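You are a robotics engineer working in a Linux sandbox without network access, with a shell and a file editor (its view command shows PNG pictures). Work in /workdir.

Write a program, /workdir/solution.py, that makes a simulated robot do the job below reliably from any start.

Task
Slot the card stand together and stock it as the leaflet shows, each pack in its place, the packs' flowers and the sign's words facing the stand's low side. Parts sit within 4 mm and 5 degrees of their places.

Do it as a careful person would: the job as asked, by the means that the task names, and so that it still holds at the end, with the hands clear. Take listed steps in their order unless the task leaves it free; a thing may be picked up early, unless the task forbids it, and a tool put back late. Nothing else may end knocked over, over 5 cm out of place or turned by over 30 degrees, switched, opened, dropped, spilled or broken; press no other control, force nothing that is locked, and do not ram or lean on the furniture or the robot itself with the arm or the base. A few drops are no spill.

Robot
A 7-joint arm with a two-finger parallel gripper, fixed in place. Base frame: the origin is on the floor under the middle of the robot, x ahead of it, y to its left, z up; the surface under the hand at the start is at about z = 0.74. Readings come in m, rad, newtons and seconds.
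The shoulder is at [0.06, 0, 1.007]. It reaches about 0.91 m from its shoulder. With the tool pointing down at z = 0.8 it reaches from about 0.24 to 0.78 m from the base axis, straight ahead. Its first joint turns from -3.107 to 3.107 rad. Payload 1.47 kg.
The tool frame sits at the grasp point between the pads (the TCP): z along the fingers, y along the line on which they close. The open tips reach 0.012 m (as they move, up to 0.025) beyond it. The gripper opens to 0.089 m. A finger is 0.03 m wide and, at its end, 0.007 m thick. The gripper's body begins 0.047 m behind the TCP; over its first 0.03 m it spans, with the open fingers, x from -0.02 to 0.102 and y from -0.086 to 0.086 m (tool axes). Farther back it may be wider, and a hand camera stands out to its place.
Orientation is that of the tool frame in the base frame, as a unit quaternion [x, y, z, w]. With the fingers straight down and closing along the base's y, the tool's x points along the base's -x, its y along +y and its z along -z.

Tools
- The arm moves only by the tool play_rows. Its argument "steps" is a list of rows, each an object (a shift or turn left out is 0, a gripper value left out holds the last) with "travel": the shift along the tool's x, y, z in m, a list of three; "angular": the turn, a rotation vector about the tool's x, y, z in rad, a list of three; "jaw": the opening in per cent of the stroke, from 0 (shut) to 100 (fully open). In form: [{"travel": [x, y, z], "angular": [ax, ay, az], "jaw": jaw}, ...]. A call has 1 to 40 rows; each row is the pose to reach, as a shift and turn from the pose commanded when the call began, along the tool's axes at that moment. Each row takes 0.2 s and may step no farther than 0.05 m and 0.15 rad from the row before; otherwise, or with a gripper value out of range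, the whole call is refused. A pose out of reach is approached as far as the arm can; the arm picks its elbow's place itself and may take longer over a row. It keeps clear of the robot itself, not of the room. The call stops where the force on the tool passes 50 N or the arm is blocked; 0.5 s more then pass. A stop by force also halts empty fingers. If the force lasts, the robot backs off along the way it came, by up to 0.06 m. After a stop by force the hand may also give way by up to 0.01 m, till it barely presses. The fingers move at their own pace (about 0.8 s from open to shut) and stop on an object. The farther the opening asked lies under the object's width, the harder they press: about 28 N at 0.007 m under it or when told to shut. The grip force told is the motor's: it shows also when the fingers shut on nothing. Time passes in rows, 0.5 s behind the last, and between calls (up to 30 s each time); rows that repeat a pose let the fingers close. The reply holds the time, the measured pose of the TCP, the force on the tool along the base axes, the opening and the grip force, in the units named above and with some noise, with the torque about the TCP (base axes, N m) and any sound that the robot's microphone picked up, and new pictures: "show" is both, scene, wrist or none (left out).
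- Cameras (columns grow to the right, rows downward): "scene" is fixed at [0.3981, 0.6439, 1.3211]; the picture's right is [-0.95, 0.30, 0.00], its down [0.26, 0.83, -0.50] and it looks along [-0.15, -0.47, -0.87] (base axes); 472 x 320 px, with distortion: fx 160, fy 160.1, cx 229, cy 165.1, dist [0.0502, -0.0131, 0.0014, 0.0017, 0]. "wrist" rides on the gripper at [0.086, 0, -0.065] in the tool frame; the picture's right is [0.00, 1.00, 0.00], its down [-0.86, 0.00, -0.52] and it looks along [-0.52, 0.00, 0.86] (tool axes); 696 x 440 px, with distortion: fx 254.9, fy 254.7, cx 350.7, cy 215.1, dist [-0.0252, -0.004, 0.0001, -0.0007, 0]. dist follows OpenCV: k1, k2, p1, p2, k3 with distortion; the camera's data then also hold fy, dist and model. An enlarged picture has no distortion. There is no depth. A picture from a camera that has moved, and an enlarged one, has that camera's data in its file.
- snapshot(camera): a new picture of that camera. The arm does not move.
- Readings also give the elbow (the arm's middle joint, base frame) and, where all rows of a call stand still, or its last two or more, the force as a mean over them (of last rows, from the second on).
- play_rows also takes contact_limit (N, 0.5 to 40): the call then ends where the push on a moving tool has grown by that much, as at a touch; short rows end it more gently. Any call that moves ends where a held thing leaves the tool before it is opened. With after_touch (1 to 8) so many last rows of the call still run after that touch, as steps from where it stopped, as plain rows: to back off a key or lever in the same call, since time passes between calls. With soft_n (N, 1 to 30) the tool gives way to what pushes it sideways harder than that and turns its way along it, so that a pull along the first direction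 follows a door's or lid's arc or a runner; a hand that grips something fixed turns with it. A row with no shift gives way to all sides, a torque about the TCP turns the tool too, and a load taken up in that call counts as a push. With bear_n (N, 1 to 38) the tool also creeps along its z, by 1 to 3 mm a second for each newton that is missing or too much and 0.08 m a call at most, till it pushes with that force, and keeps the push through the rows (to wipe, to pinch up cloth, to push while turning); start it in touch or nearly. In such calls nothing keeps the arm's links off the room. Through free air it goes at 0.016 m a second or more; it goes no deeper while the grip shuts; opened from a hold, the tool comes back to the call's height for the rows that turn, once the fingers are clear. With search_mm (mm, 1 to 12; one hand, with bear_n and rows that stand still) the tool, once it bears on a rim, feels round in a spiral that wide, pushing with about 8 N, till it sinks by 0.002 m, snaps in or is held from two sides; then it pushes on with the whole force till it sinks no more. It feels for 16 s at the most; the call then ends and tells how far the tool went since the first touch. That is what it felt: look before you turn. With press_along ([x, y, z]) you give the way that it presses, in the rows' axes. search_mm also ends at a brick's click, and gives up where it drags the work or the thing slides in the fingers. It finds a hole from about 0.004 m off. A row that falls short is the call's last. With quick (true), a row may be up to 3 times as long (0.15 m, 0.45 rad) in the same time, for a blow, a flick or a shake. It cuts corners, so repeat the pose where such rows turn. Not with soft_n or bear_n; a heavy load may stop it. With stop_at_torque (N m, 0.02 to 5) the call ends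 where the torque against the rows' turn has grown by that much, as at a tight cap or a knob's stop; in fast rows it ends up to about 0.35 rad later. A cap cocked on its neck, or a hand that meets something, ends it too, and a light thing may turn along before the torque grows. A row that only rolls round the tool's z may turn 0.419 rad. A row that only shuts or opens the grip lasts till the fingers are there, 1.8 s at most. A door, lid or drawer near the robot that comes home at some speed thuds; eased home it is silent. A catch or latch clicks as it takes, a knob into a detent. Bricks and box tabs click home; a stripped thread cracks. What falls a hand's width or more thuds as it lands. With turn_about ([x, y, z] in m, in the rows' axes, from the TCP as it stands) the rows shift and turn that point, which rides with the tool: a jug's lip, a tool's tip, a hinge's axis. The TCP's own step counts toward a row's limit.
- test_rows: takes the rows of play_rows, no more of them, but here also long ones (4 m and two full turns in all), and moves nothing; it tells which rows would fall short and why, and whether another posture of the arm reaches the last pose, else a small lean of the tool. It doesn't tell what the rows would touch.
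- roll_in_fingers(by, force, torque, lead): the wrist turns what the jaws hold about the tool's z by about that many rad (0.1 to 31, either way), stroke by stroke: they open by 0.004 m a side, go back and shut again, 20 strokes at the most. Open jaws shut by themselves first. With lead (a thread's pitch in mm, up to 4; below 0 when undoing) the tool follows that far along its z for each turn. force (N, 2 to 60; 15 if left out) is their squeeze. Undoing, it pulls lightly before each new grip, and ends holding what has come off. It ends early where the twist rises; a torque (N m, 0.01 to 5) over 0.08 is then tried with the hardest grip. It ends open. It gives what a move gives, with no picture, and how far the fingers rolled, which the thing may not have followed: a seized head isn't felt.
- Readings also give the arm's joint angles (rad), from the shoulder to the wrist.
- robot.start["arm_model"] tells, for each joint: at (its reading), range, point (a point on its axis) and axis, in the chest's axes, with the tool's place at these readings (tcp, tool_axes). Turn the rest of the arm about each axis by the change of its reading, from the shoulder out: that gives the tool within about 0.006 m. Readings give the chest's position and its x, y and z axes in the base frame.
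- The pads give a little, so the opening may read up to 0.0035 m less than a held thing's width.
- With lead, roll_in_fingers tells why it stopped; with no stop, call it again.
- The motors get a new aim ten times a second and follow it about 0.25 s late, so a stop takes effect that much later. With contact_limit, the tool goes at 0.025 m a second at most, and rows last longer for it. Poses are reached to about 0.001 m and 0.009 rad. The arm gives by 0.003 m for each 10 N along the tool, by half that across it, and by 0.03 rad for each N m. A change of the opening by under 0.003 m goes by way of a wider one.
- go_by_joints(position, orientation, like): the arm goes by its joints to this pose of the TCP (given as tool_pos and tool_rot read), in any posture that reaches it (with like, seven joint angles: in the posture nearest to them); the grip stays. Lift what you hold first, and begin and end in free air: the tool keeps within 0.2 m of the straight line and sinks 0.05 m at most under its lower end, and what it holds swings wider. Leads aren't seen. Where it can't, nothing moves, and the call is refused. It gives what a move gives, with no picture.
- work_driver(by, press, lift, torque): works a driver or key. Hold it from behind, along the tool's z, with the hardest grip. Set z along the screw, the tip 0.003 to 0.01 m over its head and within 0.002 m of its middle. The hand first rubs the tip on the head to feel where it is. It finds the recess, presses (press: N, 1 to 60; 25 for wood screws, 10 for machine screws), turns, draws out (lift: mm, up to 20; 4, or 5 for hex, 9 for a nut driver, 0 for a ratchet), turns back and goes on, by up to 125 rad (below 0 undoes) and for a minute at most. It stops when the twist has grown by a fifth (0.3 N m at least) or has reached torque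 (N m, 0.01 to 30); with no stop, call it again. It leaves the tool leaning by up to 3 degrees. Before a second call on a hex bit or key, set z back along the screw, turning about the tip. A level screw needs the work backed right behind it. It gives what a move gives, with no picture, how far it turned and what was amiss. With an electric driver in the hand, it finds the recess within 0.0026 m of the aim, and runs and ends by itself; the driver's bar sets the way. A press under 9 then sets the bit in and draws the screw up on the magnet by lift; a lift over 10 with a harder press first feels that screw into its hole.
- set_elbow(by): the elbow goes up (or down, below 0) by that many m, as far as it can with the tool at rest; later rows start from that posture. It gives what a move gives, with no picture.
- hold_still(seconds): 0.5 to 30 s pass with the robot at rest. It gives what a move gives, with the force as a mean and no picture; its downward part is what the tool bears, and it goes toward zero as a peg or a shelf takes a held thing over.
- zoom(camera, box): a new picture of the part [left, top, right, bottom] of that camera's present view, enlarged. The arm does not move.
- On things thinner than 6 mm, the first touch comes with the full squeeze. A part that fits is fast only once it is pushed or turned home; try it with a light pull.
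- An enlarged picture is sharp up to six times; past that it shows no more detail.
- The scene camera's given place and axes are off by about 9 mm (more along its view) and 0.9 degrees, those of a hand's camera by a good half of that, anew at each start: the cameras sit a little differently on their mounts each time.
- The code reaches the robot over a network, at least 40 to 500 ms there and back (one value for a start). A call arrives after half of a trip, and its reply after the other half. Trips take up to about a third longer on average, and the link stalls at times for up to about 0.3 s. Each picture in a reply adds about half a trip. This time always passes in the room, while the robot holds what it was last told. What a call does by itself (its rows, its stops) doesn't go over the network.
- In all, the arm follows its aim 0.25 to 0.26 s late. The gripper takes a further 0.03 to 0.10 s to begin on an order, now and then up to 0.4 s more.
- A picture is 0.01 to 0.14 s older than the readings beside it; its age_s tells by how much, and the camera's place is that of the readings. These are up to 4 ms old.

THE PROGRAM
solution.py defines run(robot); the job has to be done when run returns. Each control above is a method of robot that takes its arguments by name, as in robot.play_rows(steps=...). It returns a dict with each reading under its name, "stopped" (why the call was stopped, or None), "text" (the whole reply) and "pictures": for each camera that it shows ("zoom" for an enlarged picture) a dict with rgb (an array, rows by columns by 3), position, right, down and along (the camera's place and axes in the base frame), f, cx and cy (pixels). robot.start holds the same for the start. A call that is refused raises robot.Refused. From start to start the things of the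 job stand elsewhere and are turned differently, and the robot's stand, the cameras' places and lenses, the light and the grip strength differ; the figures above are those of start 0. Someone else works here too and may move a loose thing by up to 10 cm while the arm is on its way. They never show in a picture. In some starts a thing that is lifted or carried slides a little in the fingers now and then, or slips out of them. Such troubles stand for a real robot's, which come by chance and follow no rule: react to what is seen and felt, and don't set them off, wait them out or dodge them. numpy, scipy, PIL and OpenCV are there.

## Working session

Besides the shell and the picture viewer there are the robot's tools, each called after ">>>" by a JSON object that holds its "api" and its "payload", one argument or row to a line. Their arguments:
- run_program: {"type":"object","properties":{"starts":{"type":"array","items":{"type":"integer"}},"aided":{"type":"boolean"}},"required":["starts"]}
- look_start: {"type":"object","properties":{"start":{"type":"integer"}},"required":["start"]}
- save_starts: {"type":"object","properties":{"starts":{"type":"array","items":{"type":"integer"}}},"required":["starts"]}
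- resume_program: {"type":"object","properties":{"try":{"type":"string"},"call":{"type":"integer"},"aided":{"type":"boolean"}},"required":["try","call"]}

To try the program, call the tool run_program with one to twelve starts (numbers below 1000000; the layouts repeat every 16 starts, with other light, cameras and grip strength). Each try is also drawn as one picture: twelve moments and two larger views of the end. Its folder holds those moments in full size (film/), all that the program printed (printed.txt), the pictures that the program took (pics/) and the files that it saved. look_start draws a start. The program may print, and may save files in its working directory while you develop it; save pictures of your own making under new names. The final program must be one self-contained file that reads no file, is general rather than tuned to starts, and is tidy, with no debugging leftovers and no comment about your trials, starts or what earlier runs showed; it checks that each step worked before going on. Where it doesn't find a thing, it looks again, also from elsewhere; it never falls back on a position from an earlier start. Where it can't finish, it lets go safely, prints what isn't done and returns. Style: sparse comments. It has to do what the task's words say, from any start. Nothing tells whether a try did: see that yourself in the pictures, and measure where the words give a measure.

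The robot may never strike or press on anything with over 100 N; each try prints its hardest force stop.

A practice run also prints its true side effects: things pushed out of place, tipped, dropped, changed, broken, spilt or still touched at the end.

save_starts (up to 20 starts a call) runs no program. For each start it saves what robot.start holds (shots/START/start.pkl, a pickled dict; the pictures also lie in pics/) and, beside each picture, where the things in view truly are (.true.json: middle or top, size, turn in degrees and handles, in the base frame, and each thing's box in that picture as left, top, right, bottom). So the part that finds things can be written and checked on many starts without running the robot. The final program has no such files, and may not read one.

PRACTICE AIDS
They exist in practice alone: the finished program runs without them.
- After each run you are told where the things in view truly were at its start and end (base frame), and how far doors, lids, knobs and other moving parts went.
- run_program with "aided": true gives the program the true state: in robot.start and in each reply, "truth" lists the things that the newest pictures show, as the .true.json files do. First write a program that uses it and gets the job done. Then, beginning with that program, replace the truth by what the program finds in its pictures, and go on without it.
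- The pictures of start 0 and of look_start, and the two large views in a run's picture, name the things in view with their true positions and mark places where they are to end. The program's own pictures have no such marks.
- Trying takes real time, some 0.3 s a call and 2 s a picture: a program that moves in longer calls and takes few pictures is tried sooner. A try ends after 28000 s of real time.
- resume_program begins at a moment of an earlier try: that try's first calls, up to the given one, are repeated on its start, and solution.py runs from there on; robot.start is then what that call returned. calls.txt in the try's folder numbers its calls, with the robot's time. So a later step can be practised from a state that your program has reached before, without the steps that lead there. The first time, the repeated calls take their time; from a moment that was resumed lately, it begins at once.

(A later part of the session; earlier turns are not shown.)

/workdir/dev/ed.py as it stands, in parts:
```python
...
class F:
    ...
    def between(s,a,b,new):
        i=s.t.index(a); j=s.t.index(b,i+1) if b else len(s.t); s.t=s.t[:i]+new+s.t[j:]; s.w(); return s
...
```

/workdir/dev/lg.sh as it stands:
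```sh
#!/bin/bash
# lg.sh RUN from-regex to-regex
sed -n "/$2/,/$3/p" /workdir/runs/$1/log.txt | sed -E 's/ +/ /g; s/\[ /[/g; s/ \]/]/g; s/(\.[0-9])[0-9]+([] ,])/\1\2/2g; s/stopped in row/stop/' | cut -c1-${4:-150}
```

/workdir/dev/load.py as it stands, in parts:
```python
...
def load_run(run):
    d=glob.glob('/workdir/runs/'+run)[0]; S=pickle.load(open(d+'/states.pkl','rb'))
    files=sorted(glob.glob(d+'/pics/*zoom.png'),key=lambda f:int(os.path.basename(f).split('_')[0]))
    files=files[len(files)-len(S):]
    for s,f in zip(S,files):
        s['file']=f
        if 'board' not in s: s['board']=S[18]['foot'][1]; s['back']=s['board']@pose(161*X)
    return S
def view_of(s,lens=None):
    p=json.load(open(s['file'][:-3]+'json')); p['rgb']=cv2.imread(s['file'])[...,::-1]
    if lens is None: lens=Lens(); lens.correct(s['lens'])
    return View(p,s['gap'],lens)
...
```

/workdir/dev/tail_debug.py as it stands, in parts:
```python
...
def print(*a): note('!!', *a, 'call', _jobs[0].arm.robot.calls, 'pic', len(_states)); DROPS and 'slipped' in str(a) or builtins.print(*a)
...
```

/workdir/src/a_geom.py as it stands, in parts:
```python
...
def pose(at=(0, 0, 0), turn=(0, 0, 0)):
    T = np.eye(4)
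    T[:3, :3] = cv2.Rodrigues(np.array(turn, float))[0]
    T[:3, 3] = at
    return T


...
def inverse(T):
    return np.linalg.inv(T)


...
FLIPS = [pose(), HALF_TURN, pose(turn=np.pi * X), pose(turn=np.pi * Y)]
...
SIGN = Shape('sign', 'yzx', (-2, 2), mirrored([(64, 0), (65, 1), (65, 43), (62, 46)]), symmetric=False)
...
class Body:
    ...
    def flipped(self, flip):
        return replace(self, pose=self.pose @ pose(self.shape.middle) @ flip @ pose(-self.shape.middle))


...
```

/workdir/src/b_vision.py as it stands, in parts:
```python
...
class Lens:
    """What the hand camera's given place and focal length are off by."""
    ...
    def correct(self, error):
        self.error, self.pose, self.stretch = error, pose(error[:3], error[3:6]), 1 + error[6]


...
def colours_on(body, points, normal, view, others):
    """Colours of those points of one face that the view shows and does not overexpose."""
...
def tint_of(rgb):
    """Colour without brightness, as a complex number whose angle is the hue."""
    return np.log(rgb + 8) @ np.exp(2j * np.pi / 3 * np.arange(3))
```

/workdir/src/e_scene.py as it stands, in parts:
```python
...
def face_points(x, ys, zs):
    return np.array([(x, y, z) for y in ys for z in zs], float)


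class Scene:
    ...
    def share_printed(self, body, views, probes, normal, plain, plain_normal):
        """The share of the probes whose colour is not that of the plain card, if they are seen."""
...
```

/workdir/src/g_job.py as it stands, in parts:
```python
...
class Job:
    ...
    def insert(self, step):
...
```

```bash
cd /workdir && sed -n 80,170p src/b_vision.py; cat dev/load.py; cat dev/ed.py; cat dev/sum.py; ls runs | tail -30; df -h /workdir | tail -1
```

```text
        return self.f / max(self.local(point)[2], 40.0)

    def cell(self, pixels):
        i = np.rint(pixels).clip(0, self.size - 1).astype(int)
        return i[..., 1], i[..., 0]

    def sees(self, points, bodies):
        seen = self.free[self.cell(self.project(points))] > 0
        seen[seen] = in_sight(points[seen], self.eye, bodies)
        return seen

    def edges(self, blur):
        level = max(0, int(round(2 * np.log2(max(blur, 1.0)))))
        if not self._edges:
            self._edges[None] = edge_map(self.rgb, self.free * (self.bare < 3))
        if level not in self._edges:
            self._edges[level] = smooth(self._edges[None], 2 ** (level / 2)) * 2 ** (level / 2)
        return self._edges[level]

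    def edge_along(self, pixels, t, blur):
        cells = self.cell(pixels)
        e = self.edges(blur)[cells]
        return (e[..., 0] * (t[..., 1] ** 2 - t[..., 0] ** 2) - e[..., 1] * 2 * t[..., 0] * t[..., 1]
                - (self.bare[cells] > 1 + 1.5 * blur))

    def match(self, points, tangents, poses, blur):
        """How well the edge points lie on the picture's edges, for each pose."""
        turns = poses[:, :3, :3].transpose(0, 2, 1)
        world = points @ turns + poses[:, None, :3, 3]
        pixels = self.project(world)
        along = unit(self.project(world + tangents @ turns) - pixels)
        return self.edge_along(pixels, along, blur * self.scale_at(world[0].mean(0))).mean(1)

    def without(self, bodies, tint=None):
        """A copy that is blind along the edges of these bodies and takes that tint for bare mat."""
        rest = copy(self)
        rest.free, rest._edges = self.free.copy(), {}
        if tint is not None:
            bare = self.free * (abs(tint_of(smooth(self.rgb, 1.0)) - tint) < 0.15) * (self.rgb.max(2) < 240)
            rest.bare = cv2.distanceTransform(bare, cv2.DIST_L2, 3).clip(0, 255).astype(np.uint8)
        for body in bodies:
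            seen = Sighting(body, self, bodies)
            dashes = seen.points[:, None] + seen.tangents[:, None] * [[-2], [2]]
            cv2.polylines(rest.free, list(np.rint(self.project(apply(body.pose, dashes))).astype(np.int32)),
                          False, 0, 3)
        return rest

    def nearest_edges(self, pixels, normals, reach):
        """Offset to the likeliest edge along each normal, and that edge's contrast."""
        half = np.ceil(reach.max() * 1.5) + 1
        steps = np.arange(-half, half + 0.1, 0.5)
        along = normals[:, ::-1] * (1, -1)
        profile = 0
        for k in (-1.5, -0.5, 0.5, 1.5):
            at = (pixels + k * along)[:, None] + steps[:, None] * normals[:, None]
            profile = profile + cv2.remap(self.rgb, at.astype(np.float32), None, cv2.INTER_CUBIC,
                                          borderMode=cv2.BORDER_REPLICATE) / 4
        slope = norm(profile[:, 3:] - profile[:, :-3]) / 1.5
        a, b, c = slope[:, :-2], slope[:, 1:-1], slope[:, 2:]
        offsets = steps[2:-3] + 0.25 + 0.25 * (a - c) / np.minimum(a - 2 * b + c, -1e-6)
        merit = ((b >= a) & (b > c)) * b ** 0.7 * np.exp(-0.5 * (offsets / reach[:, None]) ** 2)
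        best = np.arange(len(b)), merit.argmax(1)
        return offsets[best].clip(-half, half), b[best] * (merit[best] > 0)


class Sighting:
    """The edge points of one body, and of those that ride on it, that one view shows."""

    def __init__(self, body, view, others, floor=-np.inf):
        self.view, rows = view, []
        for member in (body, *body.riders):
            shape, world = member.shape, member.points
            to_eye = unit(apply(inverse(member.pose), view.eye) - shape.points)
            facing = np.maximum((to_eye * shape.first).sum(1), (to_eye * shape.second).sum(1))
            keep = (facing > 0.08) & (world[:, 2] > floor)
            keep[keep] = view.sees(world[keep], [member] + [b for b in others if b is not member])
            into = inverse(body.pose) @ member.pose
            rows.append((apply(into, shape.points[keep]), shape.tangents[keep] @ into[:3, :3].T,
                         np.where(shape.outer[keep], 1.0, 0.15)))
        self.points, self.tangents, self.weights = map(np.concatenate, zip(*rows))

    def scores(self, poses, blur):
        pick = slice(None, None, len(self.points) // 250 + 1)
        return len(self.points) * np.concatenate(
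            [self.view.match(self.points[pick], self.tangents[pick], poses[i:i + 2000], blur)
             for i in range(0, len(poses), 2000)])

    def measure(self, T, reach):
        """Pixel misfits, their weights, and their derivatives by the body's and the lens's errors."""
        view = self.view
        world = apply(T, self.points)
import pickle,time,sys,numpy as np
np.set_printoptions(precision=2,suppress=True,linewidth=170)
import glob
for f in sorted(glob.glob('/workdir/src/[a-z]_*.py')):
    exec(open(f).read())
exec(open('/workdir/dev/tail_debug.py').read()); print=note=builtins.print; Job.__init__=_init; Arm.picture=_picture
def draw(view,bodies,others=None,floor=-1e9,scale=1):
    im=cv2.resize(view.rgb.astype(np.uint8),None,fx=scale,fy=scale,interpolation=cv2.INTER_CUBIC)
    for b in bodies:
        s=Sighting(b,view,others or bodies,floor)
        for p in view.project(apply(b.pose,s.points)):
            cv2.circle(im,tuple(np.rint(((p+.5)*scale-.5)*16).astype(int)),12,(255,0,0),-1,cv2.LINE_AA,4)
    return im
def save(name,ims,cols):
    h=max(i.shape[0] for i in ims);w=max(i.shape[1] for i in ims)
    out=np.zeros((h*((len(ims)+cols-1)//cols),w*cols,3),np.uint8)
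    for k,i in enumerate(ims): out[k//cols*h:k//cols*h+i.shape[0],k%cols*w:k%cols*w+i.shape[1]]=i
    cv2.imwrite(name,out[...,::-1])
def show(T): return '%s %s'%(T[:3,3],np.degrees(turn_of(T)))
import json,os
SH={s.name:s for s in (FOOT,SIDE,SHELF,TALL_PANEL,LOW_PANEL,DIVIDER,PACK,SIGN)}
unpack=_unpack; scene_of=_scene
def load_run(run):
    d=glob.glob('/workdir/runs/'+run)[0]; S=pickle.load(open(d+'/states.pkl','rb'))
    files=sorted(glob.glob(d+'/pics/*zoom.png'),key=lambda f:int(os.path.basename(f).split('_')[0]))
    files=files[len(files)-len(S):]
    for s,f in zip(S,files):
        s['file']=f
        if 'board' not in s: s['board']=S[18]['foot'][1]; s['back']=s['board']@pose(161*X)
    return S
def view_of(s,lens=None):
    p=json.load(open(s['file'][:-3]+'json')); p['rgb']=cv2.imread(s['file'])[...,::-1]
    if lens is None: lens=Lens(); lens.correct(s['lens'])
    return View(p,s['gap'],lens)
KL=np.array([1,1,1,1e3,1e3,1e3,1e3])
import re
class F:
    def __init__(s,n):
        import glob
        s.p=glob.glob('/workdir/src/%s*.py'%n)[0]; s.t=open(s.p).read()
    def r(s,a,b):
        assert s.t.count(a)==1,(s.t.count(a),a); s.t=s.t.replace(a,b); s.w(); return s
    def between(s,a,b,new):
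        i=s.t.index(a); j=s.t.index(b,i+1) if b else len(s.t); s.t=s.t[:i]+new+s.t[j:]; s.w(); return s
    def w(s): open(s.p,'w').write(s.t)
import sys,re,glob
for f in sorted(glob.glob('/workdir/runs/%s/log.txt'%sys.argv[1])):
    print(f.split('/')[-2]); cur=None; out=[]
    def flush():
        if cur and any(o[0] in 'I!T' for o in out):
            r=[]
            for o in out:
                if not r or r[-1].split('@')[0]!=o.split('@')[0]: r.append(o)
                else: r[-1]+='+'
            print(' ',cur+':',' '.join(r))
    for l in open(f):
        if re.match(r'[a-z ]+ [\d.]+ call \d+$',l): flush(); cur=re.sub(r' [\d.]+ call ',' c',l.strip()); out=[]
        elif l.startswith('INJECT'): out.append('I%s/%s'%tuple(l.split()[1:]))
        elif l.startswith('!!') and ':' in l:
            m=l.split(':')[1]; k=[v for q,v in (('slipped','DROP'),('slid','slid'),('cannot get','NOHOLD'),('not where','gone'),('not close','MISGRIP'),('not get there','NOGO'),('not found','NOTFOUND'),('not go in','NOTIN'),('no room','NOROOM'),('in the way','INWAY'),('come free','STUCK')) if q in m]
            if k: out.append('!%s@%s'%(k[0],l.split()[-1]))
        elif l.startswith('  stray') and not (out and out[-1].startswith('stray')): out.append('stray'+l.split()[1]+'('+','.join('%d'%float(x) for x in re.findall(r'\[(.*?)\]',l)[0].split())+')('+','.join('%.1f'%float(x) for x in re.findall(r'\[(.*?)\]',l)[1].split())+')')
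        elif l.startswith('  hold'): out.append(('F' if 'True' in l else 'turn'+l.split()[2]+'/')+l.split()[-1])
        elif l.startswith('  scoop'): out.append('scoop')
        elif 'TRUE SLIP' in l: out.append('T@')
        elif l.startswith('Traceback'): out.append('!CRASH')
    flush()
013_start18
013_start19
013_start20
013_start21
013_start3
014_start0
015_start0
015_start16
015_start4
015_start6
016_start16
016_start6
017_start16
018_start16
019_start1
019_start10
019_start11
019_start12
019_start2
019_start3
019_start4
019_start5
019_start6
019_start7
019_start8
019_start9
020_start32
020_start35
020_start36
020_start38
/dev/vda        252G  3.7G   78G   5% /
```

View /workdir/start0/pics/000_wrist.png

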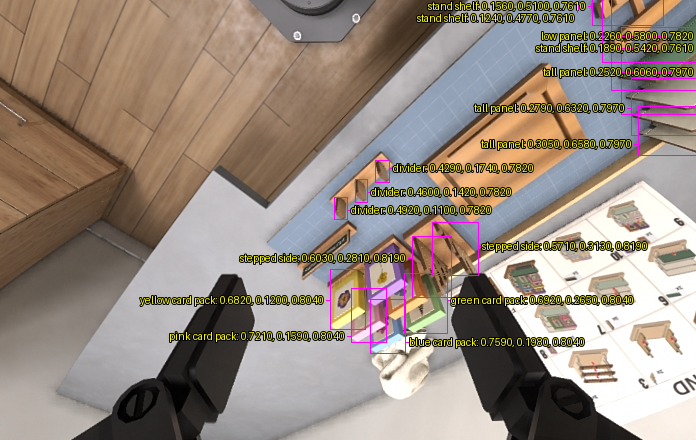

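```bash
cd /workdir && cp -r src /tmp/src_020 && python3 - <<'E'
import sys; sys.path.insert(0,'dev')
from ed import F
e=F('e')
e.between('    def share_printed','    def orient','''    def share_printed(self, body, views, side, ys, zs):
        """The share of these points of a pack's face that differ from its plain rim, if they are seen."""
        differs = []
        for view in views:
            rim, colours = (colours_on(body, face_points(9 * side, *grid), side * X, view, self.bodies)
                            for grid in (((-32, 32), range(70, 101, 5)), (ys, zs)))
            if len(rim) > 2:
                card = np.median(rim, 0)
                differs += list((abs(tint_of(colours) - tint_of(card)) > 0.45 * abs(tint_of(card))) if side < 0
                                else colours.sum(1) < 0.8 * card.sum())
        return np.mean(differs) if len(differs) > 10 else None

    def lettering(self, sign, views, side):
        """How much the brightness flickers along the line of words on this face, if it is seen."""
        rows = [colours_on(sign, face_points(2 * side, range(-54, 55, 3), [29]), side * X, view, self.bodies)
                for view in views]
        return max((abs(np.diff(np.log(row.sum(1) + 20))).mean() for row in rows if len(row) > 10), default=None)

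    def print_agrees(self, body, views):
        """From 0 to over 1: how well the print lies where the model has it, facing -x."""
        if body.shape is SIGN:
            words = self.lettering(body, views, -1)
            return 0.45 if words is None else min(words / 0.3, 2)
        flower = self.share_printed(body, views, -1, range(-20, 21, 4), (85, 90))
        small_print = self.share_printed(body, views, 1, (-25, -23, -21, 21, 23, 25), range(56, 61))
        return (0.45 if flower is None else flower) + min(small_print or 0, 0.25)

''')
E
cat > /tmp/s1.py <<'E'
exec(open('/workdir/dev/load.py').read())
for run in sorted(glob.glob('/workdir/runs/019*')+glob.glob('/workdir/runs/020*')):
    try: S=load_run(os.path.basename(run))
    except Exception as e: print(run,'--'); continue
    idx=[i for i,s in enumerate(S) if 'find_kit' in s['who'] or 'survey' in s['who'] and s['step']=='left side' or 'study_foot' in s['who']]
    idx=[i for i in idx if 'find_foot' not in S[i]['who']]
    last=S[max(idx)+1]; sc=scene_of(last); lens=Lens(); lens.correct(last['lens'])
    views=[view_of(S[i],lens) for i in idx]
    b=[b for b in sc.loose if b.shape is SIGN][0]
    out=[]
    for f in FLIPS:
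        c=b.flipped(f); sc.loose.remove(b); sc.loose.append(c)
        out.append((round((inverse(sc.foot.pose)@c.pose)[0,0]),round(c.pose[2,2]),sc.lettering(c,views,-1)))
        sc.loose.remove(c); sc.loose.append(b)
    print(os.path.basename(run),len(idx),[(a,b_,None if c is None else round(c,2)) for a,b_,c in sorted(out,key=lambda o:(-o[1],-o[0]))])
E
python3 /tmp/s1.py
```

```text
019_start1 16 [(1, 1, None), (-1, 1, 0.01), (1, -1, None), (-1, -1, 0.02)]
019_start10 16 [(1, 1, None), (-1, 1, 0.01), (1, -1, None), (-1, -1, 0.02)]
019_start11 16 [(1, 1, None), (-1, 1, 0.01), (1, -1, None), (-1, -1, 0.01)]
019_start12 16 [(1, 1, None), (-1, 1, 0.01), (1, -1, None), (-1, -1, 0.02)]
019_start2 16 [(1, 1, None), (-1, 1, 0.01), (1, -1, None), (-1, -1, 0.02)]
019_start3 16 [(1, 1, None), (-1, 1, 0.01), (1, -1, None), (-1, -1, 0.02)]
019_start4 16 [(1, 1, None), (-1, 1, 0.01), (1, -1, None), (-1, -1, 0.01)]
019_start5 16 [(1, 1, None), (-1, 1, 0.01), (1, -1, None), (-1, -1, 0.02)]
/workdir/runs/019_start6 --
019_start7 16 [(1, 1, None), (-1, 1, 0.01), (1, -1, None), (-1, -1, 0.01)]
/workdir/runs/019_start8 --
/workdir/runs/019_start9 --
020_start32 16 [(1, 1, None), (-1, 1, 0.01), (1, -1, None), (-1, -1, 0.01)]
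020_start35 16 [(1, 1, None), (-1, 1, 0.01), (1, -1, None), (-1, -1, 0.02)]
020_start36 16 [(1, 1, None), (-1, 1, 0.01), (1, -1, None), (-1, -1, 0.01)]
020_start38 16 [(1, 1, None), (-1, 1, 0.01), (1, -1, None), (-1, -1, 0.01)]
```

```bash
cd /workdir && python3 dev/sum.py '020*' && python3 dev/sum.py '019*'
```

```text
020_start32
  front shelf c88: F15 I3/15 !DROP@33 stray0.94(-131,250,10)(-0.0,0.0,1.0) F15
  middle shelf c160: F15 !gone@56 F7
  low panel c287: F0 I4/16 !DROP@103 stray0.93(-18,246,16)(1.0,0.0,-0.2) turn61.25/61 turn4/30 !MISGRIP@117 stray0.94(13,313,101)(0.0,-1.0,0.1) turn4/24 !NOGO@129 turn4/24 !NOGO@130 turn4/24 !NOGO@131 turn4/24 !NOGO@132 turn4/24 !NOGO@133
  front divider c437: F8 !gone@138 F8
  middle divider c474: F8 !gone@152 F8
  back divider c511: F8 !gone@166 F8
  green pack c569: F0 I8/15 !DROP@188 stray0.95(90,-119,28)(-1.0,0.1,0.0) turn74.25/5 turn74.25/45 F0
  front shelf c696: !NOHOLD@222++++++
020_start35
  front shelf c87: F15 I4/15 !DROP@33 stray0.96(-103,225,16)(0.7,-0.0,-0.7) turn20.75/45 F15
  back shelf c212: F15 T@ !slid@71 T@ F15
  front tall panel c273: F25 I11/15 !DROP@89 stray0.96(-8,35,98)(0.2,-0.0,1.0) F28
  middle tall panel c344: F25 I1/15 !DROP@111 stray0.94(50,279,41)(-0.8,-0.0,0.5) !NOHOLD@120++++++
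  back tall panel c478: !NOHOLD@154+++++++
  low panel c596: !NOHOLD@189+++++++
  front divider c694: F8 I5/13 !DROP@223 stray0.91(-132,-101,7)(1.0,0.0,0.0) turn6/45 F8
  back divider c807: F8 I5/16 !DROP@254 stray0.96(-48,-156,27)(-0.0,-0.0,1.0) F8
  pink pack c871: F0 I17/21 !DROP@274 stray0.95(-99,17,20)(1.0,-0.0,0.3) turn74.25/16 turn74.25/45 !DROP@288 stray0.96(-97,186,50)(0.0,-0.0,1.0) F0
  green pack c996: F0 I4/15 !DROP@306 stray0.96(112,-263,65)(-0.0,-0.0,-1.0) F0
  yellow pack c1059: F0 I5/19 !DROP@325 stray0.96(72,-384,22)(1.0,-0.0,0.0) !NOHOLD@334++++++
  blue pack c1187: F15 !gone@363 stray0.97(131,-367,53)(0.3,0.0,-1.0) turn74.25/0 !MISGRIP@374 turn74.25/0 T@ F0 !DROP@382 stray0.91(-40,-162,50)(-0.0,-0.0,-1.0) F0
  sign c1370: F40 !NOHOLD@422++++++
020_start36
  back shelf c136: F15 I1/15 !DROP@51 stray0.91(-35,277,10)(0.0,0.0,1.0) F15
  front tall panel c208: F25 I7/15 !DROP@74 stray0.93(30,156,94)(0.4,-0.7,0.6) F33
  middle tall panel c282: F25 I7/15 !DROP@96 stray0.95(69,131,54)(-0.0,0.1,1.0) F31
  back tall panel c350: F25 I5/15 !DROP@118 stray0.94(105,138,55)(-0.0,-0.1,1.0) F31
  front divider c438: F8 I5/13 !DROP@147 stray0.81(-118,-97,7)(-1.0,0.0,0.0) turn6/45 F8
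  back divider c559: F9 I4/15 !DROP@182 stray0.86(-55,-160,27)(0.0,0.0,1.0) F8
  green pack c649: F0 I1/15 !DROP@210 stray0.93(118,-272,53)(0.0,-0.0,-1.0) F1
  yellow pack c718: F0 I6/21 !DROP@231 stray0.94(20,-390,23)(-1.0,-0.0,0.0) turn74.25/1 turn74.25/45 F0
  blue pack c831: F30 !NOGO@259 F30 !gone@261 stray0.96(130,-367,54)(-0.2,-0.0,-1.0) turn74.25/15 T@ F0
  purple pack c938: F0 I3/17 !DROP@288 stray0.92(25,-255,66)(0.0,-0.0,-1.0) F0
  sign c1034: F40 I1/29 !DROP@318 stray0.93(-81,-340,24)(-0.1,0.0,1.0) F40
020_start38
  right side c66: F0 I19/27 !DROP@26 stray0.93(7,-303,116)(-0.1,1.0,-0.0) turn42.25/22 T@ turn6/30 F0
  front tall panel c269: F25 I4/15 !DROP@91 stray0.94(25,199,49)(-0.6,-0.1,0.8) F51 T@ !slid@102 F25 T@ !slid@110 F25
  back tall panel c419: F40 I7/15 !DROP@132 stray0.88(130,98,15)(-0.9,-0.0,0.3) !NOHOLD@141++++++
  front divider c553: F8 I0/13 !DROP@178 stray0.85(-132,-150,31)(0.0,0.0,1.0) F8 T@ !slid@189 F8
  middle divider c643: F8 I7/14 !DROP@202 stray0.89(-128,-104,7)(-1.0,0.0,0.0) turn6/0 turn6/30 F8
  back divider c751: F8 I7/15 !DROP@229 stray0.62(15,51,96)(-1.0,0.2,-0.0) !NOHOLD@263 stray0.9(-30,-125,26)(0.0,-0.0,1.0) F8 T@ !slid@279 F8
  pink pack c966: F15 T@++
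  yellow pack c1018: F0 T@ !slid@314 T@ F0 T@ !slid@320 T@ F0 T@ !slid@329 T@ F0 T@ !slid@335 T@ F0
  purple pack c1176: F0 !gone@357 stray0.95(6,-278,59)(0.0,0.2,1.0) F10 !DROP@371 stray0.89(7,-271,54)(-0.0,0.0,-1.0) F0
  sign c1307: F40 !NOHOLD@403++++++
019_start1
  right side c67: F0 !slid@29 F0 T@ !slid@35 F0
  back divider c326: F8 !DROP@127 stray0.69(129,173,58)(-54.6,-90.9,-89.7) !NOTFOUND@165 stray0.65(103,230,113)(-88.1,64.9,39.5) !NOTFOUND@201 stray0.71(113,-140,15)(-72.7,-67.4,72.5) !NOTFOUND@234
019_start10
  left side c49: F0 T@ !slid@21 F0
  right side c95: F0 !slid@36 F0
  back shelf c186: F15 !DROP@69 stray0.95(145,41,9)(126.5,-0.5,127.7) !NOGO@75 !NOHOLD@76 !NOGO@77 stray0.8(148,-60,2)(124.2,-0.3,129.6) !NOGO@88+ stray0.84(155,74,10)(-0.1,-90.2,-0.7) !NOHOLD@103+
019_start11
  back shelf c143: F15 !slid@59 F15 !MISGRIP@64 F15 !gone@73 F15 !gone@83 F15 !slid@90 F15 T@ !slid@97 T@ F15 !MISGRIP@102 F15 !slid@108
019_start12
  low panel c227: F0 !slid@91 F0 !slid@97 F0 !slid@103 F0 !slid@109 F0
  sign c547: F39 !slid@204 F40 !MISGRIP@209 F40 !MISGRIP@215 stray0.77(78,-201,16)(-69.5,69.7,69.1) !NOTFOUND@266 stray0.6(144,-281,20)(-0.8,-29.3,-0.0) !NOTFOUND@304
019_start2
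  right side c69: F0 T@ !slid@29 F0
  middle tall panel c206: F25 T@ !slid@82 F25
  blue pack c426: F30 T@ !slid@162 T@ F0 !DROP@168 stray0.89(-55,-174,-1)(-0.1,0.0,-0.0) F0
019_start3
  low panel c222: F0 !slid@94 F0
  sign c468: F41 !slid@183 F39 !MISGRIP@188 F40 !MISGRIP@193 F40 !MISGRIP@198 F39 !MISGRIP@203 stray0.8(132,278,22)(-128.5,1.4,123.8) !NOTFOUND@264
019_start4
  left side c51: F0 !slid@23 F0
  right side c95: F0 T@++++++ !NOTIN@51 F0
  front shelf c178: F15 !slid@67 F15
  pink pack c429: F15 T@ !slid@164 T@ F0
  green pack c478: F0 T@ !slid@180 T@ F0
  orange pack c590: F0 !gone@218 F0
  sign c616: F40 !DROP@234 stray0.75(72,-213,15)(-70.3,-67.6,-71.5) !NOTFOUND@284 stray0.76(75,-167,16)(70.9,67.3,-70.9) !NOTFOUND@325 stray0.79(73,-167,16)(67.6,-70.2,67.8) !NOTFOUND@362
019_start5
  front divider c242: F8 !slid@101 F8
  sign c471: F40 !NOHOLD@184
019_start6
019_start7
  low panel c226: F0 !MISGRIP@91 F0
  green pack c357: F0 T@ !slid@142 T@ F0
  blue pack c426: F14 !gone@163 F15
  purple pack c455: F0 !slid@177 F0 !slid@184 F0 !slid@193 F0 !slid@202 F0
  orange pack c579: F1 !slid@218 F0
019_start8
019_start9
```

```bash
cd /workdir && diff /tmp/src_020/e_scene.py src/e_scene.py | head -60; cat dev/rep.sh dev/p.py; bash dev/rep.sh 020_start32 345 412
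```

```text
136,137c136,137
<     def share_printed(self, body, views, probes, normal, plain, plain_normal):
<         """The share of the probes whose colour is not that of the plain card, if they are seen."""
---
>     def share_printed(self, body, views, side, ys, zs):
>         """The share of these points of a pack's face that differ from its plain rim, if they are seen."""
140,143c140,144
<             ground = colours_on(body, plain, plain_normal, view, self.bodies)
<             if len(ground) > 2:
<                 card, colours = np.median(ground, 0), colours_on(body, probes, normal, view, self.bodies)
<                 differs += list((abs(tint_of(colours) - tint_of(card)) > 0.45 * abs(tint_of(card))) if normal[0] < 0
---
>             rim, colours = (colours_on(body, face_points(9 * side, *grid), side * X, view, self.bodies)
>                             for grid in (((-32, 32), range(70, 101, 5)), (ys, zs)))
>             if len(rim) > 2:
>                 card = np.median(rim, 0)
>                 differs += list((abs(tint_of(colours) - tint_of(card)) > 0.45 * abs(tint_of(card))) if side < 0
146a148,153
>     def lettering(self, sign, views, side):
>         """How much the brightness flickers along the line of words on this face, if it is seen."""
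>         rows = [colours_on(sign, face_points(2 * side, range(-54, 55, 3), [29]), side * X, view, self.bodies)
>                 for view in views]
>         return max((abs(np.diff(np.log(row.sum(1) + 20))).mean() for row in rows if len(row) > 10), default=None)
> 
148c155
<         """From 0 to over 1: how well the print lies where the model has it, the picture on -x."""
---
>         """From 0 to over 1: how well the print lies where the model has it, facing -x."""
150,158c157,161
<             front = self.share_printed(body, views, face_points(-2, range(-58, 59, 4), (20, 37)), -X,
<                                        face_points(0, range(-50, 51, 10), [46]), Z)
<             return 0.45 if front is None else front
<         margin = ((-32, 32), range(70, 101, 5))
<         front = self.share_printed(body, views, face_points(-9, range(-20, 21, 4), (85, 90)), -X,
<                                    face_points(-9, *margin), -X)
<         back = self.share_printed(body, views, face_points(9, (-25, -23, -21, 21, 23, 25), range(56, 61)), X,
<                                   face_points(9, *margin), X)
<         return (0.45 if front is None else front) + min(back or 0, 0.25)
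---
>             words = self.lettering(body, views, -1)
>             return 0.45 if words is None else min(words / 0.3, 2)
>         flower = self.share_printed(body, views, -1, range(-20, 21, 4), (85, 90))
>         small_print = self.share_printed(body, views, 1, (-25, -23, -21, 21, 23, 25), range(56, 61))
>         return (0.45 if flower is None else flower) + min(small_print or 0, 0.25)
#!/bin/bash
sed -n "$2,$3p" /workdir/runs/$1/replies.txt | sed -E "s/'(clock|tool_pos|force|finger_gap|grip_force|joint angles|stopped)': //g; s/None,? ?//g; s/[',]//g; s/play_rows/pr/; s/_new_picture picture//; s/the force on the tool changed.*got//" | cut -c1-${4:-200}
exec(open('/workdir/dev/load.py').read())
cols,scale=int(sys.argv[1]),float(sys.argv[2]); ims=[]; C={}
for a in sys.argv[3:]:
    mark=a.endswith('m'); r,st,i=a.rstrip('m').split(':'); run='%03d_start%s'%(int(r),st)
    if run not in C: C[run]=load_run(run)
    s=C[run][int(i)]; v=view_of(s); B=O=[]
    if mark:
        sc=scene_of(s); B=sc.things; O=sc.bodies
        if s['held']: h=unpack(s['held']); h.pose=v.tool@s['in_hand']; B=B+[h]; O=O+[h]
    im=draw(v,B,O,scale=scale); cv2.putText(im,a,(3,12),0,.45,(255,255,0)); ims.append(im)
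save('/tmp/m.png',ims,cols)
345 pr [look_at swing_over] 4 {723.4 [0.1796 0.6047 1.0401] [0.2 0.1 0.5] 0.0727 0.1 [0.974 0.194 0.531 1.78 -0.562 0.84 -2.138] } []
346 go_by_joints [glances look_at swing_over take_posture] 0 {725.2 [0.1784 0.4787 1.0367] [-0.1 0.0 -0.9] 0.0727 0.1 [1.091 0.019 0.162 1.834 0.178 1.264 -1.457] } []
347 pr [look_at approach] 6 {727.4 [0.1783 0.4793 0.9835] [0.2 0.0 -0.5] 0.0888 0.1 [1.086 0.045 0.175 1.955 0.183 1.119 -1.48] } []
348 zoom [glances look_at ] 0 {} []
349 pr [look_at swing_over] 2 {729.2 [0.1776 0.4786 1.0384] [0.9 0.3 0.5] 0.0888 0.1 [1.075 0.023 0.18 1.824 0.176 1.276 -1.466] } []
350 go_by_joints [glances look_at swing_over take_posture] 0 {731.1 [0.3286 0.6048 1.0366] [-0.2 1.3 0.1] 0.0888 0.1 [1.07 0.597 0.068 1.052 0.084 1.368 -0.766] } []
351 pr [look_at approach] 6 {733.0 [0.3284 0.6051 0.9884] [0.3 -0.1 0.1] 0.0888 0.0 [1.065 0.578 0.073 1.222 0.082 1.216 -0.771] } []
352 zoom [glances look_at ] 0 {} []
353 pr [look_at swing_over] 2 {735.0 [0.3276 0.6048 1.0382] [-0.4 0.6 1.4] 0.0888 0.0 [1.065 0.593 0.082 1.058 0.073 1.367 -0.754] } []
354 go_by_joints [glances look_at swing_over take_posture] 0 {737.4 [0.055 0.6292 1.0372] [0.4 -1.3 0.5] 0.0888 0.0 [1.574 0.415 0.047 1.335 -0.113 1.244 0.555] } []
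355 pr [look_at approach] 6 {739.4 [0.0544 0.6287 0.9844] [-0.5 0.6 0.4] 0.0888 0.1 [1.566 0.421 0.054 1.478 -0.124 1.096 0.571] } []
356 zoom [glances look_at ] 0 {} []
357 pr [look_at swing_over] 2 {741.3 [0.0554 0.6288 1.0367] [-0.9 -0.1 -0.4] 0.0888 0.2 [1.56 0.414 0.065 1.339 -0.12 1.243 0.557] } []
358 go_by_joints [glances look_at swing_over take_posture] 0 {743.0 [0.1818 0.4784 1.0371] [0.5 -0.2 0.5] 0.0888 0.1 [1.45 -0.021 -0.063 1.89 -0.164 1.194 1.136] } []
359 pr [look_at approach] 6 {745.0 [0.1804 0.4785 0.9878] [-0.4 0.0 0.3] 0.0888 0.1 [1.44 0.009 -0.051 1.997 -0.183 1.066 1.173] } []
360 zoom [glances look_at ] 0 {} []
361 pr [travel approach] 22 {756.5 [0.1628 0.6211 0.9512] [0.0 0.3 -0.6] 0.0165 0.0 [1.548 1.136 0.15 0.358 -0.553 1.963 -0.785] } [out of reach approached as far as the arm can: row 19 (row 19: the a
362 pr [advance pick] 2 {757.6 [0.1625 0.6199 0.9505] [0.8 -0.2 -0.6] 0.0165 0.1 [1.552 1.124 0.143 0.384 -0.553 1.958 -0.808] } []
363 pr [advance pick] 11 {760.6 [0.1649 0.6269 0.9067] [-0.5 -0.9 0.6] 0.0161 0.1 [1.546 1.098 0.087 0.555 -0.492 1.826 -0.778] } []
364 pr [advance pick set_gap] 2 {762.0 [0.1645 0.6269 0.9056] [-0.4 0.2 -0.1] 0.0 22.0 [1.545 1.094 0.089 0.564 -0.492 1.82 -0.777] } []
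365 pr [advance pick set_gap] 2 {763.3 [0.1643 0.6268 0.906] [-1.6 -1.4 2.5] 0.0158 0.0 [1.545 1.094 0.089 0.564 -0.49 1.822 -0.777] } []
366 pr [advance pick] 9 {765.8 [0.1633 0.6237 0.9355] [0.7 0.0 0.2] 0.016 0.1 [1.567 1.14 0.052 0.4 -0.478 1.922 -0.833] } [out of reach approached as far as the arm can: row 7 (row 7: the arm is stre
367 pr [complete recover] 10 {767.3 [0.164 0.6231 0.9407] [-0.5 -0.2 -0.1] 0.016 0.1 [1.576 1.126 -0.002 0.408 -0.428 1.918 -0.846] } [out of reach approached as far as the arm can: row 2 (row 2: the 
368 zoom [recover find_stand ] 0 {} []
369 pr [look_at swing_over] 3 {769.0 [0.1637 0.6212 0.945] [-0.3 0.3 0.8] 0.016 0.0 [1.606 1.093 -0.122 0.461 -0.326 1.894 -0.864] } [out of reach approached as far as the arm can: row 1 (row 1: the a
370 pr [look_at approach] 14 {773.4 [0.2136 0.4785 0.9773] [0.1 0.3 0.5] 0.0889 0.0 [1.143 0.126 0.047 1.859 0.176 1.194 -1.836] } []
371 zoom [glances look_at ] 0 {} []
372 pr [look_at swing_over] 2 {775.1 [0.2139 0.4781 1.0359] [0.2 0.5 0.0] 0.0889 0.1 [1.129 0.103 0.056 1.721 0.166 1.354 -1.812] } []
373 pr [look_at approach] 16 {779.1 [0.3185 0.6425 0.9862] [0.0 0.7 -0.2] 0.0889 0.1 [1.145 0.806 -0.017 0.841 0.168 1.412 -1.066] } []
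374 zoom [glances look_at ] 0 {} []
375 pr [look_at swing_over] 2 {781.2 [0.3186 0.6423 1.0314] [0.2 -0.5 0.2] 0.0889 0.0 [1.131 0.972 0.007 0.415 0.148 1.665 -1.025] } [out of reach approached as far as the arm can: row 2 (row 2: the a
376 go_by_joints [glances look_at swing_over take_posture] 0 {783.5 [0.052 0.5853 1.0384] [0.0 0.8 -0.3] 0.0889 0.0 [1.597 0.229 0.0 1.597 -0.038 1.145 0.22] } []
377 pr [look_at approach] 6 {785.5 [0.0522 0.5853 0.9862] [0.5 -0.2 -0.4] 0.0889 0.0 [1.587 0.25 0.01 1.721 -0.044 1.004 0.225] } []
378 zoom [glances look_at ] 0 {} []
379 pr [look_at approach] 7 {788.6 [-0.022 0.6128 1.0323] [-0.2 0.3 0.3] 0.0889 0.0 [1.724 0.358 0.0 1.435 -0.063 1.185 0.354] } []
380 zoom [glances look_at ] 0 {} []
381 pr [look_at approach] 16 {792.9 [0.3806 0.5389 1.0317] [0.3 0.1 -0.1] 0.0889 0.1 [1.126 0.4 -0.15 1.381 0.136 1.21 -0.435] } []
382 zoom [glances look_at ] 0 {} []
383 pr [look_at swing_over] 1 {794.2 [0.3805 0.5389 1.0318] [0.8 0.0 -0.7] 0.0889 0.1 [1.126 0.4 -0.15 1.381 0.136 1.21 -0.435] } []
384 go_by_joints [glances look_at swing_over take_posture] 0 {796.7 [0.1858 0.4054 1.0327] [0.3 0.2 0.0] 0.0889 0.1 [1.119 -0.157 0.058 2.023 0.18 1.318 -1.834] } []
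385 pr [look_at approach] 5 {798.5 [0.186 0.405 1.0324] [0.0 0.5 -0.4] 0.0889 0.0 [1.117 -0.155 0.054 2.021 0.188 1.323 -1.838] } []
386 zoom [glances look_at ] 0 {} []
387 pr [look_at swing_over] 1 {799.9 [0.186 0.405 1.0324] [-0.5 -0.4 -0.4] 0.0889 0.2 [1.117 -0.155 0.054 2.021 0.188 1.323 -1.838] } []
388 go_by_joints [glances look_at swing_over take_posture] 0 {802.1 [0.0385 0.4659 1.0322] [-0.1 -0.1 0.1] 0.0889 0.2 [1.518 -0.154 0.052 2.059 0.119 1.098 -0.653] } []
389 pr [look_at approach] 5 {803.9 [0.0387 0.4658 1.0332] [-0.2 0.4 0.0] 0.0889 0.0 [1.517 -0.161 0.054 2.066 0.119 1.087 -0.648] } []
390 zoom [glances look_at ] 0 {} []
391 pr [look_at swing_over] 1 {805.2 [0.0387 0.4658 1.0333] [0.3 -0.4 -0.7] 0.0889 0.0 [1.517 -0.161 0.054 2.066 0.119 1.087 -0.648] } []
392 go_by_joints [glances look_at swing_over take_posture] 0 {807.5 [0.2723 0.4228 1.0324] [-0.1 0.1 0.3] 0.0889 0.0 [1.162 -0.136 -0.016 2.042 -0.103 1.089 0.585] } []
393 pr [look_at approach] 5 {809.3 [0.2718 0.423 1.0324] [0.7 0.2 -1.0] 0.0889 0.1 [1.162 -0.136 -0.016 2.042 -0.105 1.089 0.583] } []
394 zoom [glances look_at ] 0 {} []
395 pr [look_at swing_over] 1 {836.1 [0.2718 0.4229 1.0402] [-0.1 -0.1 -0.1] 0.0889 0.1 [1.161 -0.14 -0.014 2.025 -0.103 1.11 0.581] } []
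396 go_by_joints [glances look_at swing_over take_posture] 0 {838.5 [0.1335 0.4965 1.0395] [0.4 0.5 0.1] 0.0889 0.2 [1.302 0.094 0.213 1.726 -0.199 1.354 1.759] } []
397 pr [look_at approach] 6 {840.5 [0.1328 0.4961 0.9892] [-0.1 0.4 -1.0] 0.0889 0.0 [1.293 0.108 0.218 1.854 -0.211 1.213 1.775] } []
398 zoom [glances look_at ] 0 {} []
399 pr [look_at swing_over] 2 {842.1 [0.1337 0.4961 1.0389] [0.2 0.9 0.1] 0.0889 0.0 [1.288 0.091 0.225 1.733 -0.199 1.347 1.749] } []
400 go_by_joints [glances look_at swing_over take_posture] 0 {845.3 [0.3232 0.537 1.0396] [-0.1 0.2 -0.2] 0.0889 0.0 [1.103 0.278 -0.005 1.529 0.054 1.168 -0.297] } []
401 pr [look_at approach] 6 {847.3 [0.3223 0.5366 0.9891] [0.2 0.2 0.7] 0.0889 0.1 [1.096 0.29 0.003 1.655 0.054 1.03 -0.298] } []
402 zoom [glances look_at ] 0 {} []
403 pr [look_at approach] 12 {851.1 [0.0733 0.5849 0.9864] [1.2 -0.9 -0.1] 0.0889 0.2 [1.395 0.25 0.183 1.724 -0.093 1.002 0.236] } []
404 zoom [glances look_at ] 0 {} []
405 pr [travel approach] 14 {860.9 [0.1894 0.6233 0.9618] [-1.4 -0.8 2.3] 0.016 0.0 [1.484 1.127 0.068 0.316 -0.384 1.939 -0.888] } [out of reach approached as far as the arm can: row 11 (row 11: the 
406 pr [approach swing_over] 3 {862.0 [0.1895 0.62 0.9625] [0.1 0.0 0.4] 0.016 0.0 [1.48 1.101 0.068 0.361 -0.375 1.934 -0.883] } [out of reach approached as far as the arm can: row 1 (row 1: the arm 
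407 pr [complete recover] 6 {863.1 [0.1888 0.6186 0.9676] [-0.3 -0.2 -0.1] 0.016 0.0 [1.485 1.065 0.038 0.412 -0.349 1.918 -0.881] } [out of reach approached as far as the arm can: row 2 (row 2: the a
408 zoom [recover find_stand ] 0 {} []
409 pr [travel approach] 26 {870.0 [0.1895 0.6171 0.9713] [0.5 -0.2 0.8] 0.016 0.0 [1.532 1.028 -0.168 0.475 -0.178 1.883 -0.918] } [out of reach approached as far as the arm can: row 1 (row 1: the ar
410 pr [approach swing_over] 2 {871.1 [0.1891 0.6163 0.9752] [0.0 0.3 -0.5] 0.016 0.0 [1.55 1.028 -0.234 0.469 -0.127 1.888 -0.934] } [out of reach approached as far as the arm can: row 1 (row 1: the 
411 pr [complete recover] 4 {872.8 [0.1892 0.6152 0.9824] [-0.1 0.6 0.6] 0.016 0.1 [1.55 1.035 -0.248 0.436 -0.115 1.909 -0.942] } []
412 zoom [recover find_stand ] 0 {} []
```

```bash
cd /workdir && bash dev/lg.sh 020_start32 '^low panel' '^front divider' 170 | head -90
```

```text
low panel 582.0 call 287
 hold True 4.0 18.0 [-0. 0. 75.05] [127.2 127.2 0.] lean 0
 look 0.93 [-0.2 0.0 0.0] [-0.0 0.1 -0.0]
 gap 4.0 4.0 [-0.2, 1.0, 1.3] [0.12 0.2 -0.8] [-0.1 0.0 0.1]
INJECT 4 16
!! low panel: it slipped out of the fingers call 297 pic 103
 foot 0.96 [0.1 -0.5 -0.2] [0. 0. 0.0]
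 board 0.84 [-0.0 0. -0.0] [-0. -0. 0.0]
 foot 0.96 [0.1 0.0 0.3] [0. 0. 0.0]
 stray 0.93 [-18.0 246.4 16.3] [0.9 0. -0.2]
 stray 0.7 [-18.01 246.5 16.1] [-0.9 -0. 0.2]
 seen 0.97 [50.8 246.1 2.8] [-0.3 -104.4 -0.3]
 seen 0.94 [50.7 246.2 2.6] [-0.3 -104.3 -0.3]
 seen 0.95 [50.7 246.2 2.5] [-0.3 -104.3 -0.3]
orient low panel [0.949, 0.9, 0.6, 0.6]
hues []
 hold False 61.25 73.2 [14.0 9.0 30.6] [87.7 -23.5 -23.5] lean 61
 gap 60.8 61.25 [0.3, 0.1, -0.2] [-0.0 -0.5 -0.2] [-0.3 -0.0 0.1]
 spot [13.83 299.2 101.2] [0.3 127.1 127.1]
 in hand 0.96 [-0.8 0.1 0.0] [0.6 0.2 0.]
 down -0.5 -3 [0.3, -0.8, 4.9] None
 set [-0.15 -0.4 1.0] [-0.2 0.0 -0.4] [0.3, -0.8, 4.9]
 seen 0.96 [46.6 301.4 80.8] [-3.9 125.4 125.3]
 seen 0.96 [47.0 301.3 80.3] [-3.7 125.3 125.3]
 seen 0.7 [44.52 301.4 80.9] [-0.9 124.2 124.3]
 seen 0.97 [47.0 301.2 80.3] [-3.5 125.2 125.1]
orient low panel [0.969, 0.9, 0.6, 0.6]
hues []
 hold False 4 16 [-0. 53.62 56.2] [90.7 -90.7 52.3] lean 30
 gap 0.0 4 [-0.4, 0.2, -0.1] [-0.4 -1.35 0.7] [-0.2 -0.0 0.2]
!! low panel: the fingers did not close on it as planned call 366 pic 117
 foot 0.7 [-0.29 0.2 0.0] [0. 0. -0.0]
 seen 0.08 [46.9 300.9 80.3] [-3.2 125.4 125.0]
 seen 0.26 [50.5 293.2 81.1] [-5.4 122.6 124.6]
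 seen 0.27 [57.2 293.9 87.2] [-4.0 125.9 125.4]
 board 0.82 [4.8 1.1 0.3] [-0. 0. -0.7]
 foot 0.94 [5.1 1.0 0.2] [0. 0. -0.7]
 stray 0.94 [13.3 313.8 101.3] [0. -0.9 0.1]
 stray 0.68 [13.3 313.8 101.0] [0. 0.9 -0.1]
 stray 0.56 [13.2 312.5 114.2] [0.0 0.9 -0.1]
 seen 0.97 [52.1 283.5 76.7] [-83.7 0.2 -0.2]
 seen 0.97 [52.3 283.7 76.7] [-83.7 0.0 -0.2]
 seen 0.98 [52.1 283.6 76.7] [-83.6 0.1 -0.3]
orient low panel [0.978, 0.9, 0.6, 0.6]
hues []
 hold False 4 16 [0. -53.7 56.06] [-90.7 -90.7 -52.3] lean 24
!! low panel: the arm did not get there call 406 pic 129
 foot 0.66 [0.3 0.9 -0.0] [0. 0. 0.0]
 hold False 4 16 [0. -53.7 56.06] [-90.7 90.7 52.3] lean 24
!! low panel: the arm did not get there call 410 pic 130
 foot 0.65 [0. -0.1 0.] [0. 0. -0.0]
 hold False 4 16 [0. -61.3 55.39] [-90.7 -90.7 -52.3] lean 24
!! low panel: the arm did not get there call 414 pic 131
 foot 0.65 [-0.2 0.0 -0.0] [0. 0. 0.]
 hold False 4 16 [0. -61.3 55.39] [-90.7 90.7 52.3] lean 24
!! low panel: the arm did not get there call 418 pic 132
 foot 0.94 [0.0 -0.8 -0.4] [0. 0. 0.0]
 hold False 4 16 [0. -74.87 55.3] [-90.7 -90.7 -52.3] lean 24
!! low panel: the arm did not get there call 422 pic 133
!! SKIPPED low panel call 422 pic 133
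 foot 0.96 [0.0 0.3 0.3] [0. 0. 0.]
review side 0.89 [0.1 0.5 -0.1] [0.0 -0.0 -0.0] 
review side 0.89 [0.3 -0.4 -0.2] [0.0 -0.0 0.0] 
review shelf 0.93 [0.4 0.1 -0.1] [0.0 0.0 0.1] 
review shelf 0.92 [0.6 -0.0 -0.1] [0.0 -0.0 0.0] 
review shelf 0.93 [0.5 -0.2 -0.0] [0.1 -0.1 0.1] 
review tall panel 0.97 [0.4 -0.2 -0.4] [-0.0 0.0 0.0] 
review tall panel 0.97 [0.4 0.2 -0.3] [-0.0 -0.0 0.0] 
review tall panel 0.97 [0.4 0.0 -0.4] [-0.0 -0.0 0.1] 
front divider 921.0 call 437
```

```bash
cd /workdir && grep -n "^front shelf" runs/020_start32/log.txt; awk 'NR>=1' runs/020_start32/log.txt | grep -n "" | sed -n "$(($(grep -n '^front shelf' runs/020_start32/log.txt | tail -1 | cut -d: -f1)-16)),+32p" | cut -c1-170; python3 dev/p.py 3 0.9 20:32:215m 20:32:216m 20:32:217m 20:32:219m 20:32:220m 20:32:221m
```

```text
64:front shelf 178.3 call 88
442:front shelf 1458.1 call 682
460:front shelf 1483.8 call 696
444:  seen 0.94 [ 0.89  0.1  -1.05] [0.29 1.16 0.41]
445:hues []
446:  foot 0.95 [-0.12  0.02  0.16] [0.   0.   0.05]
447:review side 0.88 [ 0.11  0.3  -0.44] [-0.12  0.01 -0.13] 
448:review side 0.89 [-0.18 -0.63 -0.21] [-0.11  0.05  0.03] 
449:review shelf 0.87 [-0.5  -0.    0.25] [-0.7   7.29 -0.49] 
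450:review shelf 0.87 [-0.06 -0.15  0.18] [ 0.08 -0.06 -0.07] 
451:review shelf 0.91 [-0.16  0.24 -0.18] [-0.02 -0.09 -0.07] 
452:review tall panel 0.94 [ 0.34 -0.29 -0.6 ] [-0.03 -0.11 -0.03] 
453:review tall panel 0.95 [ 0.26 -0.18 -0.51] [-0.08 -0.1  -0.03] 
454:review tall panel 0.97 [ 0.21  0.21 -0.61] [ 0.05 -0.05 -0.07] 
455:review divider 0.74 [-0.08 -0.31 -0.03] [-0.07 -0.05  0.13] 
456:review divider 0.86 [-0.52 -0.48 -0.25] [-0.2   0.23 -0.21] 
457:review divider 0.93 [-0.05  0.03 -0.03] [-0.36  0.04  0.09] 
458:review pack 0.94 [ 0.11 -1.89 -0.82] [-0.02 -0.26  0.08] 1.25
459:review pack 0.9 [-0.14  0.31 -0.81] [0.08 0.03 0.06] 1.25
460:front shelf 1483.8 call 696
461:  foot 0.95 [-0.08 -0.05 -0.12] [0.   0.   0.11]
462:  seen 0.87 [-0.23  0.09  0.39] [-0.66  7.22 -0.4 ]
463:  foot 0.95 [ 0.21 -0.06 -0.08] [ 0.   0.  -0.1]
464:  seen 0.83 [-0.41  0.16  0.33] [-0.42  7.25 -0.26]
465:  foot 0.96 [ 0.05 -0.02  0.06] [ 0.    0.   -0.03]
466:  seen 0.88 [-0.45  0.11 -0.04] [-0.25  7.14 -0.23]
467:orient shelf [0.909, 0.905, 0.897, 0.897]
468:hues []
469:!! front shelf: the hand cannot get hold of it call 706 pic 222
470:  foot 0.95 [-0.1  -0.03  0.13] [ 0.    0.   -0.02]
471:  foot 0.94 [ 0.09  0.26 -0.03] [0. 0. 0.]
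472:  seen 0.88 [-0.19 -0.04 -0.52] [ 0.04  7.33 -0.18]
473:  foot 0.96 [-0.1   0.17  0.06] [0.   0.   0.07]
474:  seen 0.89 [-0.11  0.06 -0.49] [-0.08  7.34 -0.28]
475:  foot 0.95 [-0.09 -0.03 -0.06] [0.   0.   0.03]
476:  seen 0.92 [-0.11  0.06 -0.83] [-0.11  7.11 -0.29]
```

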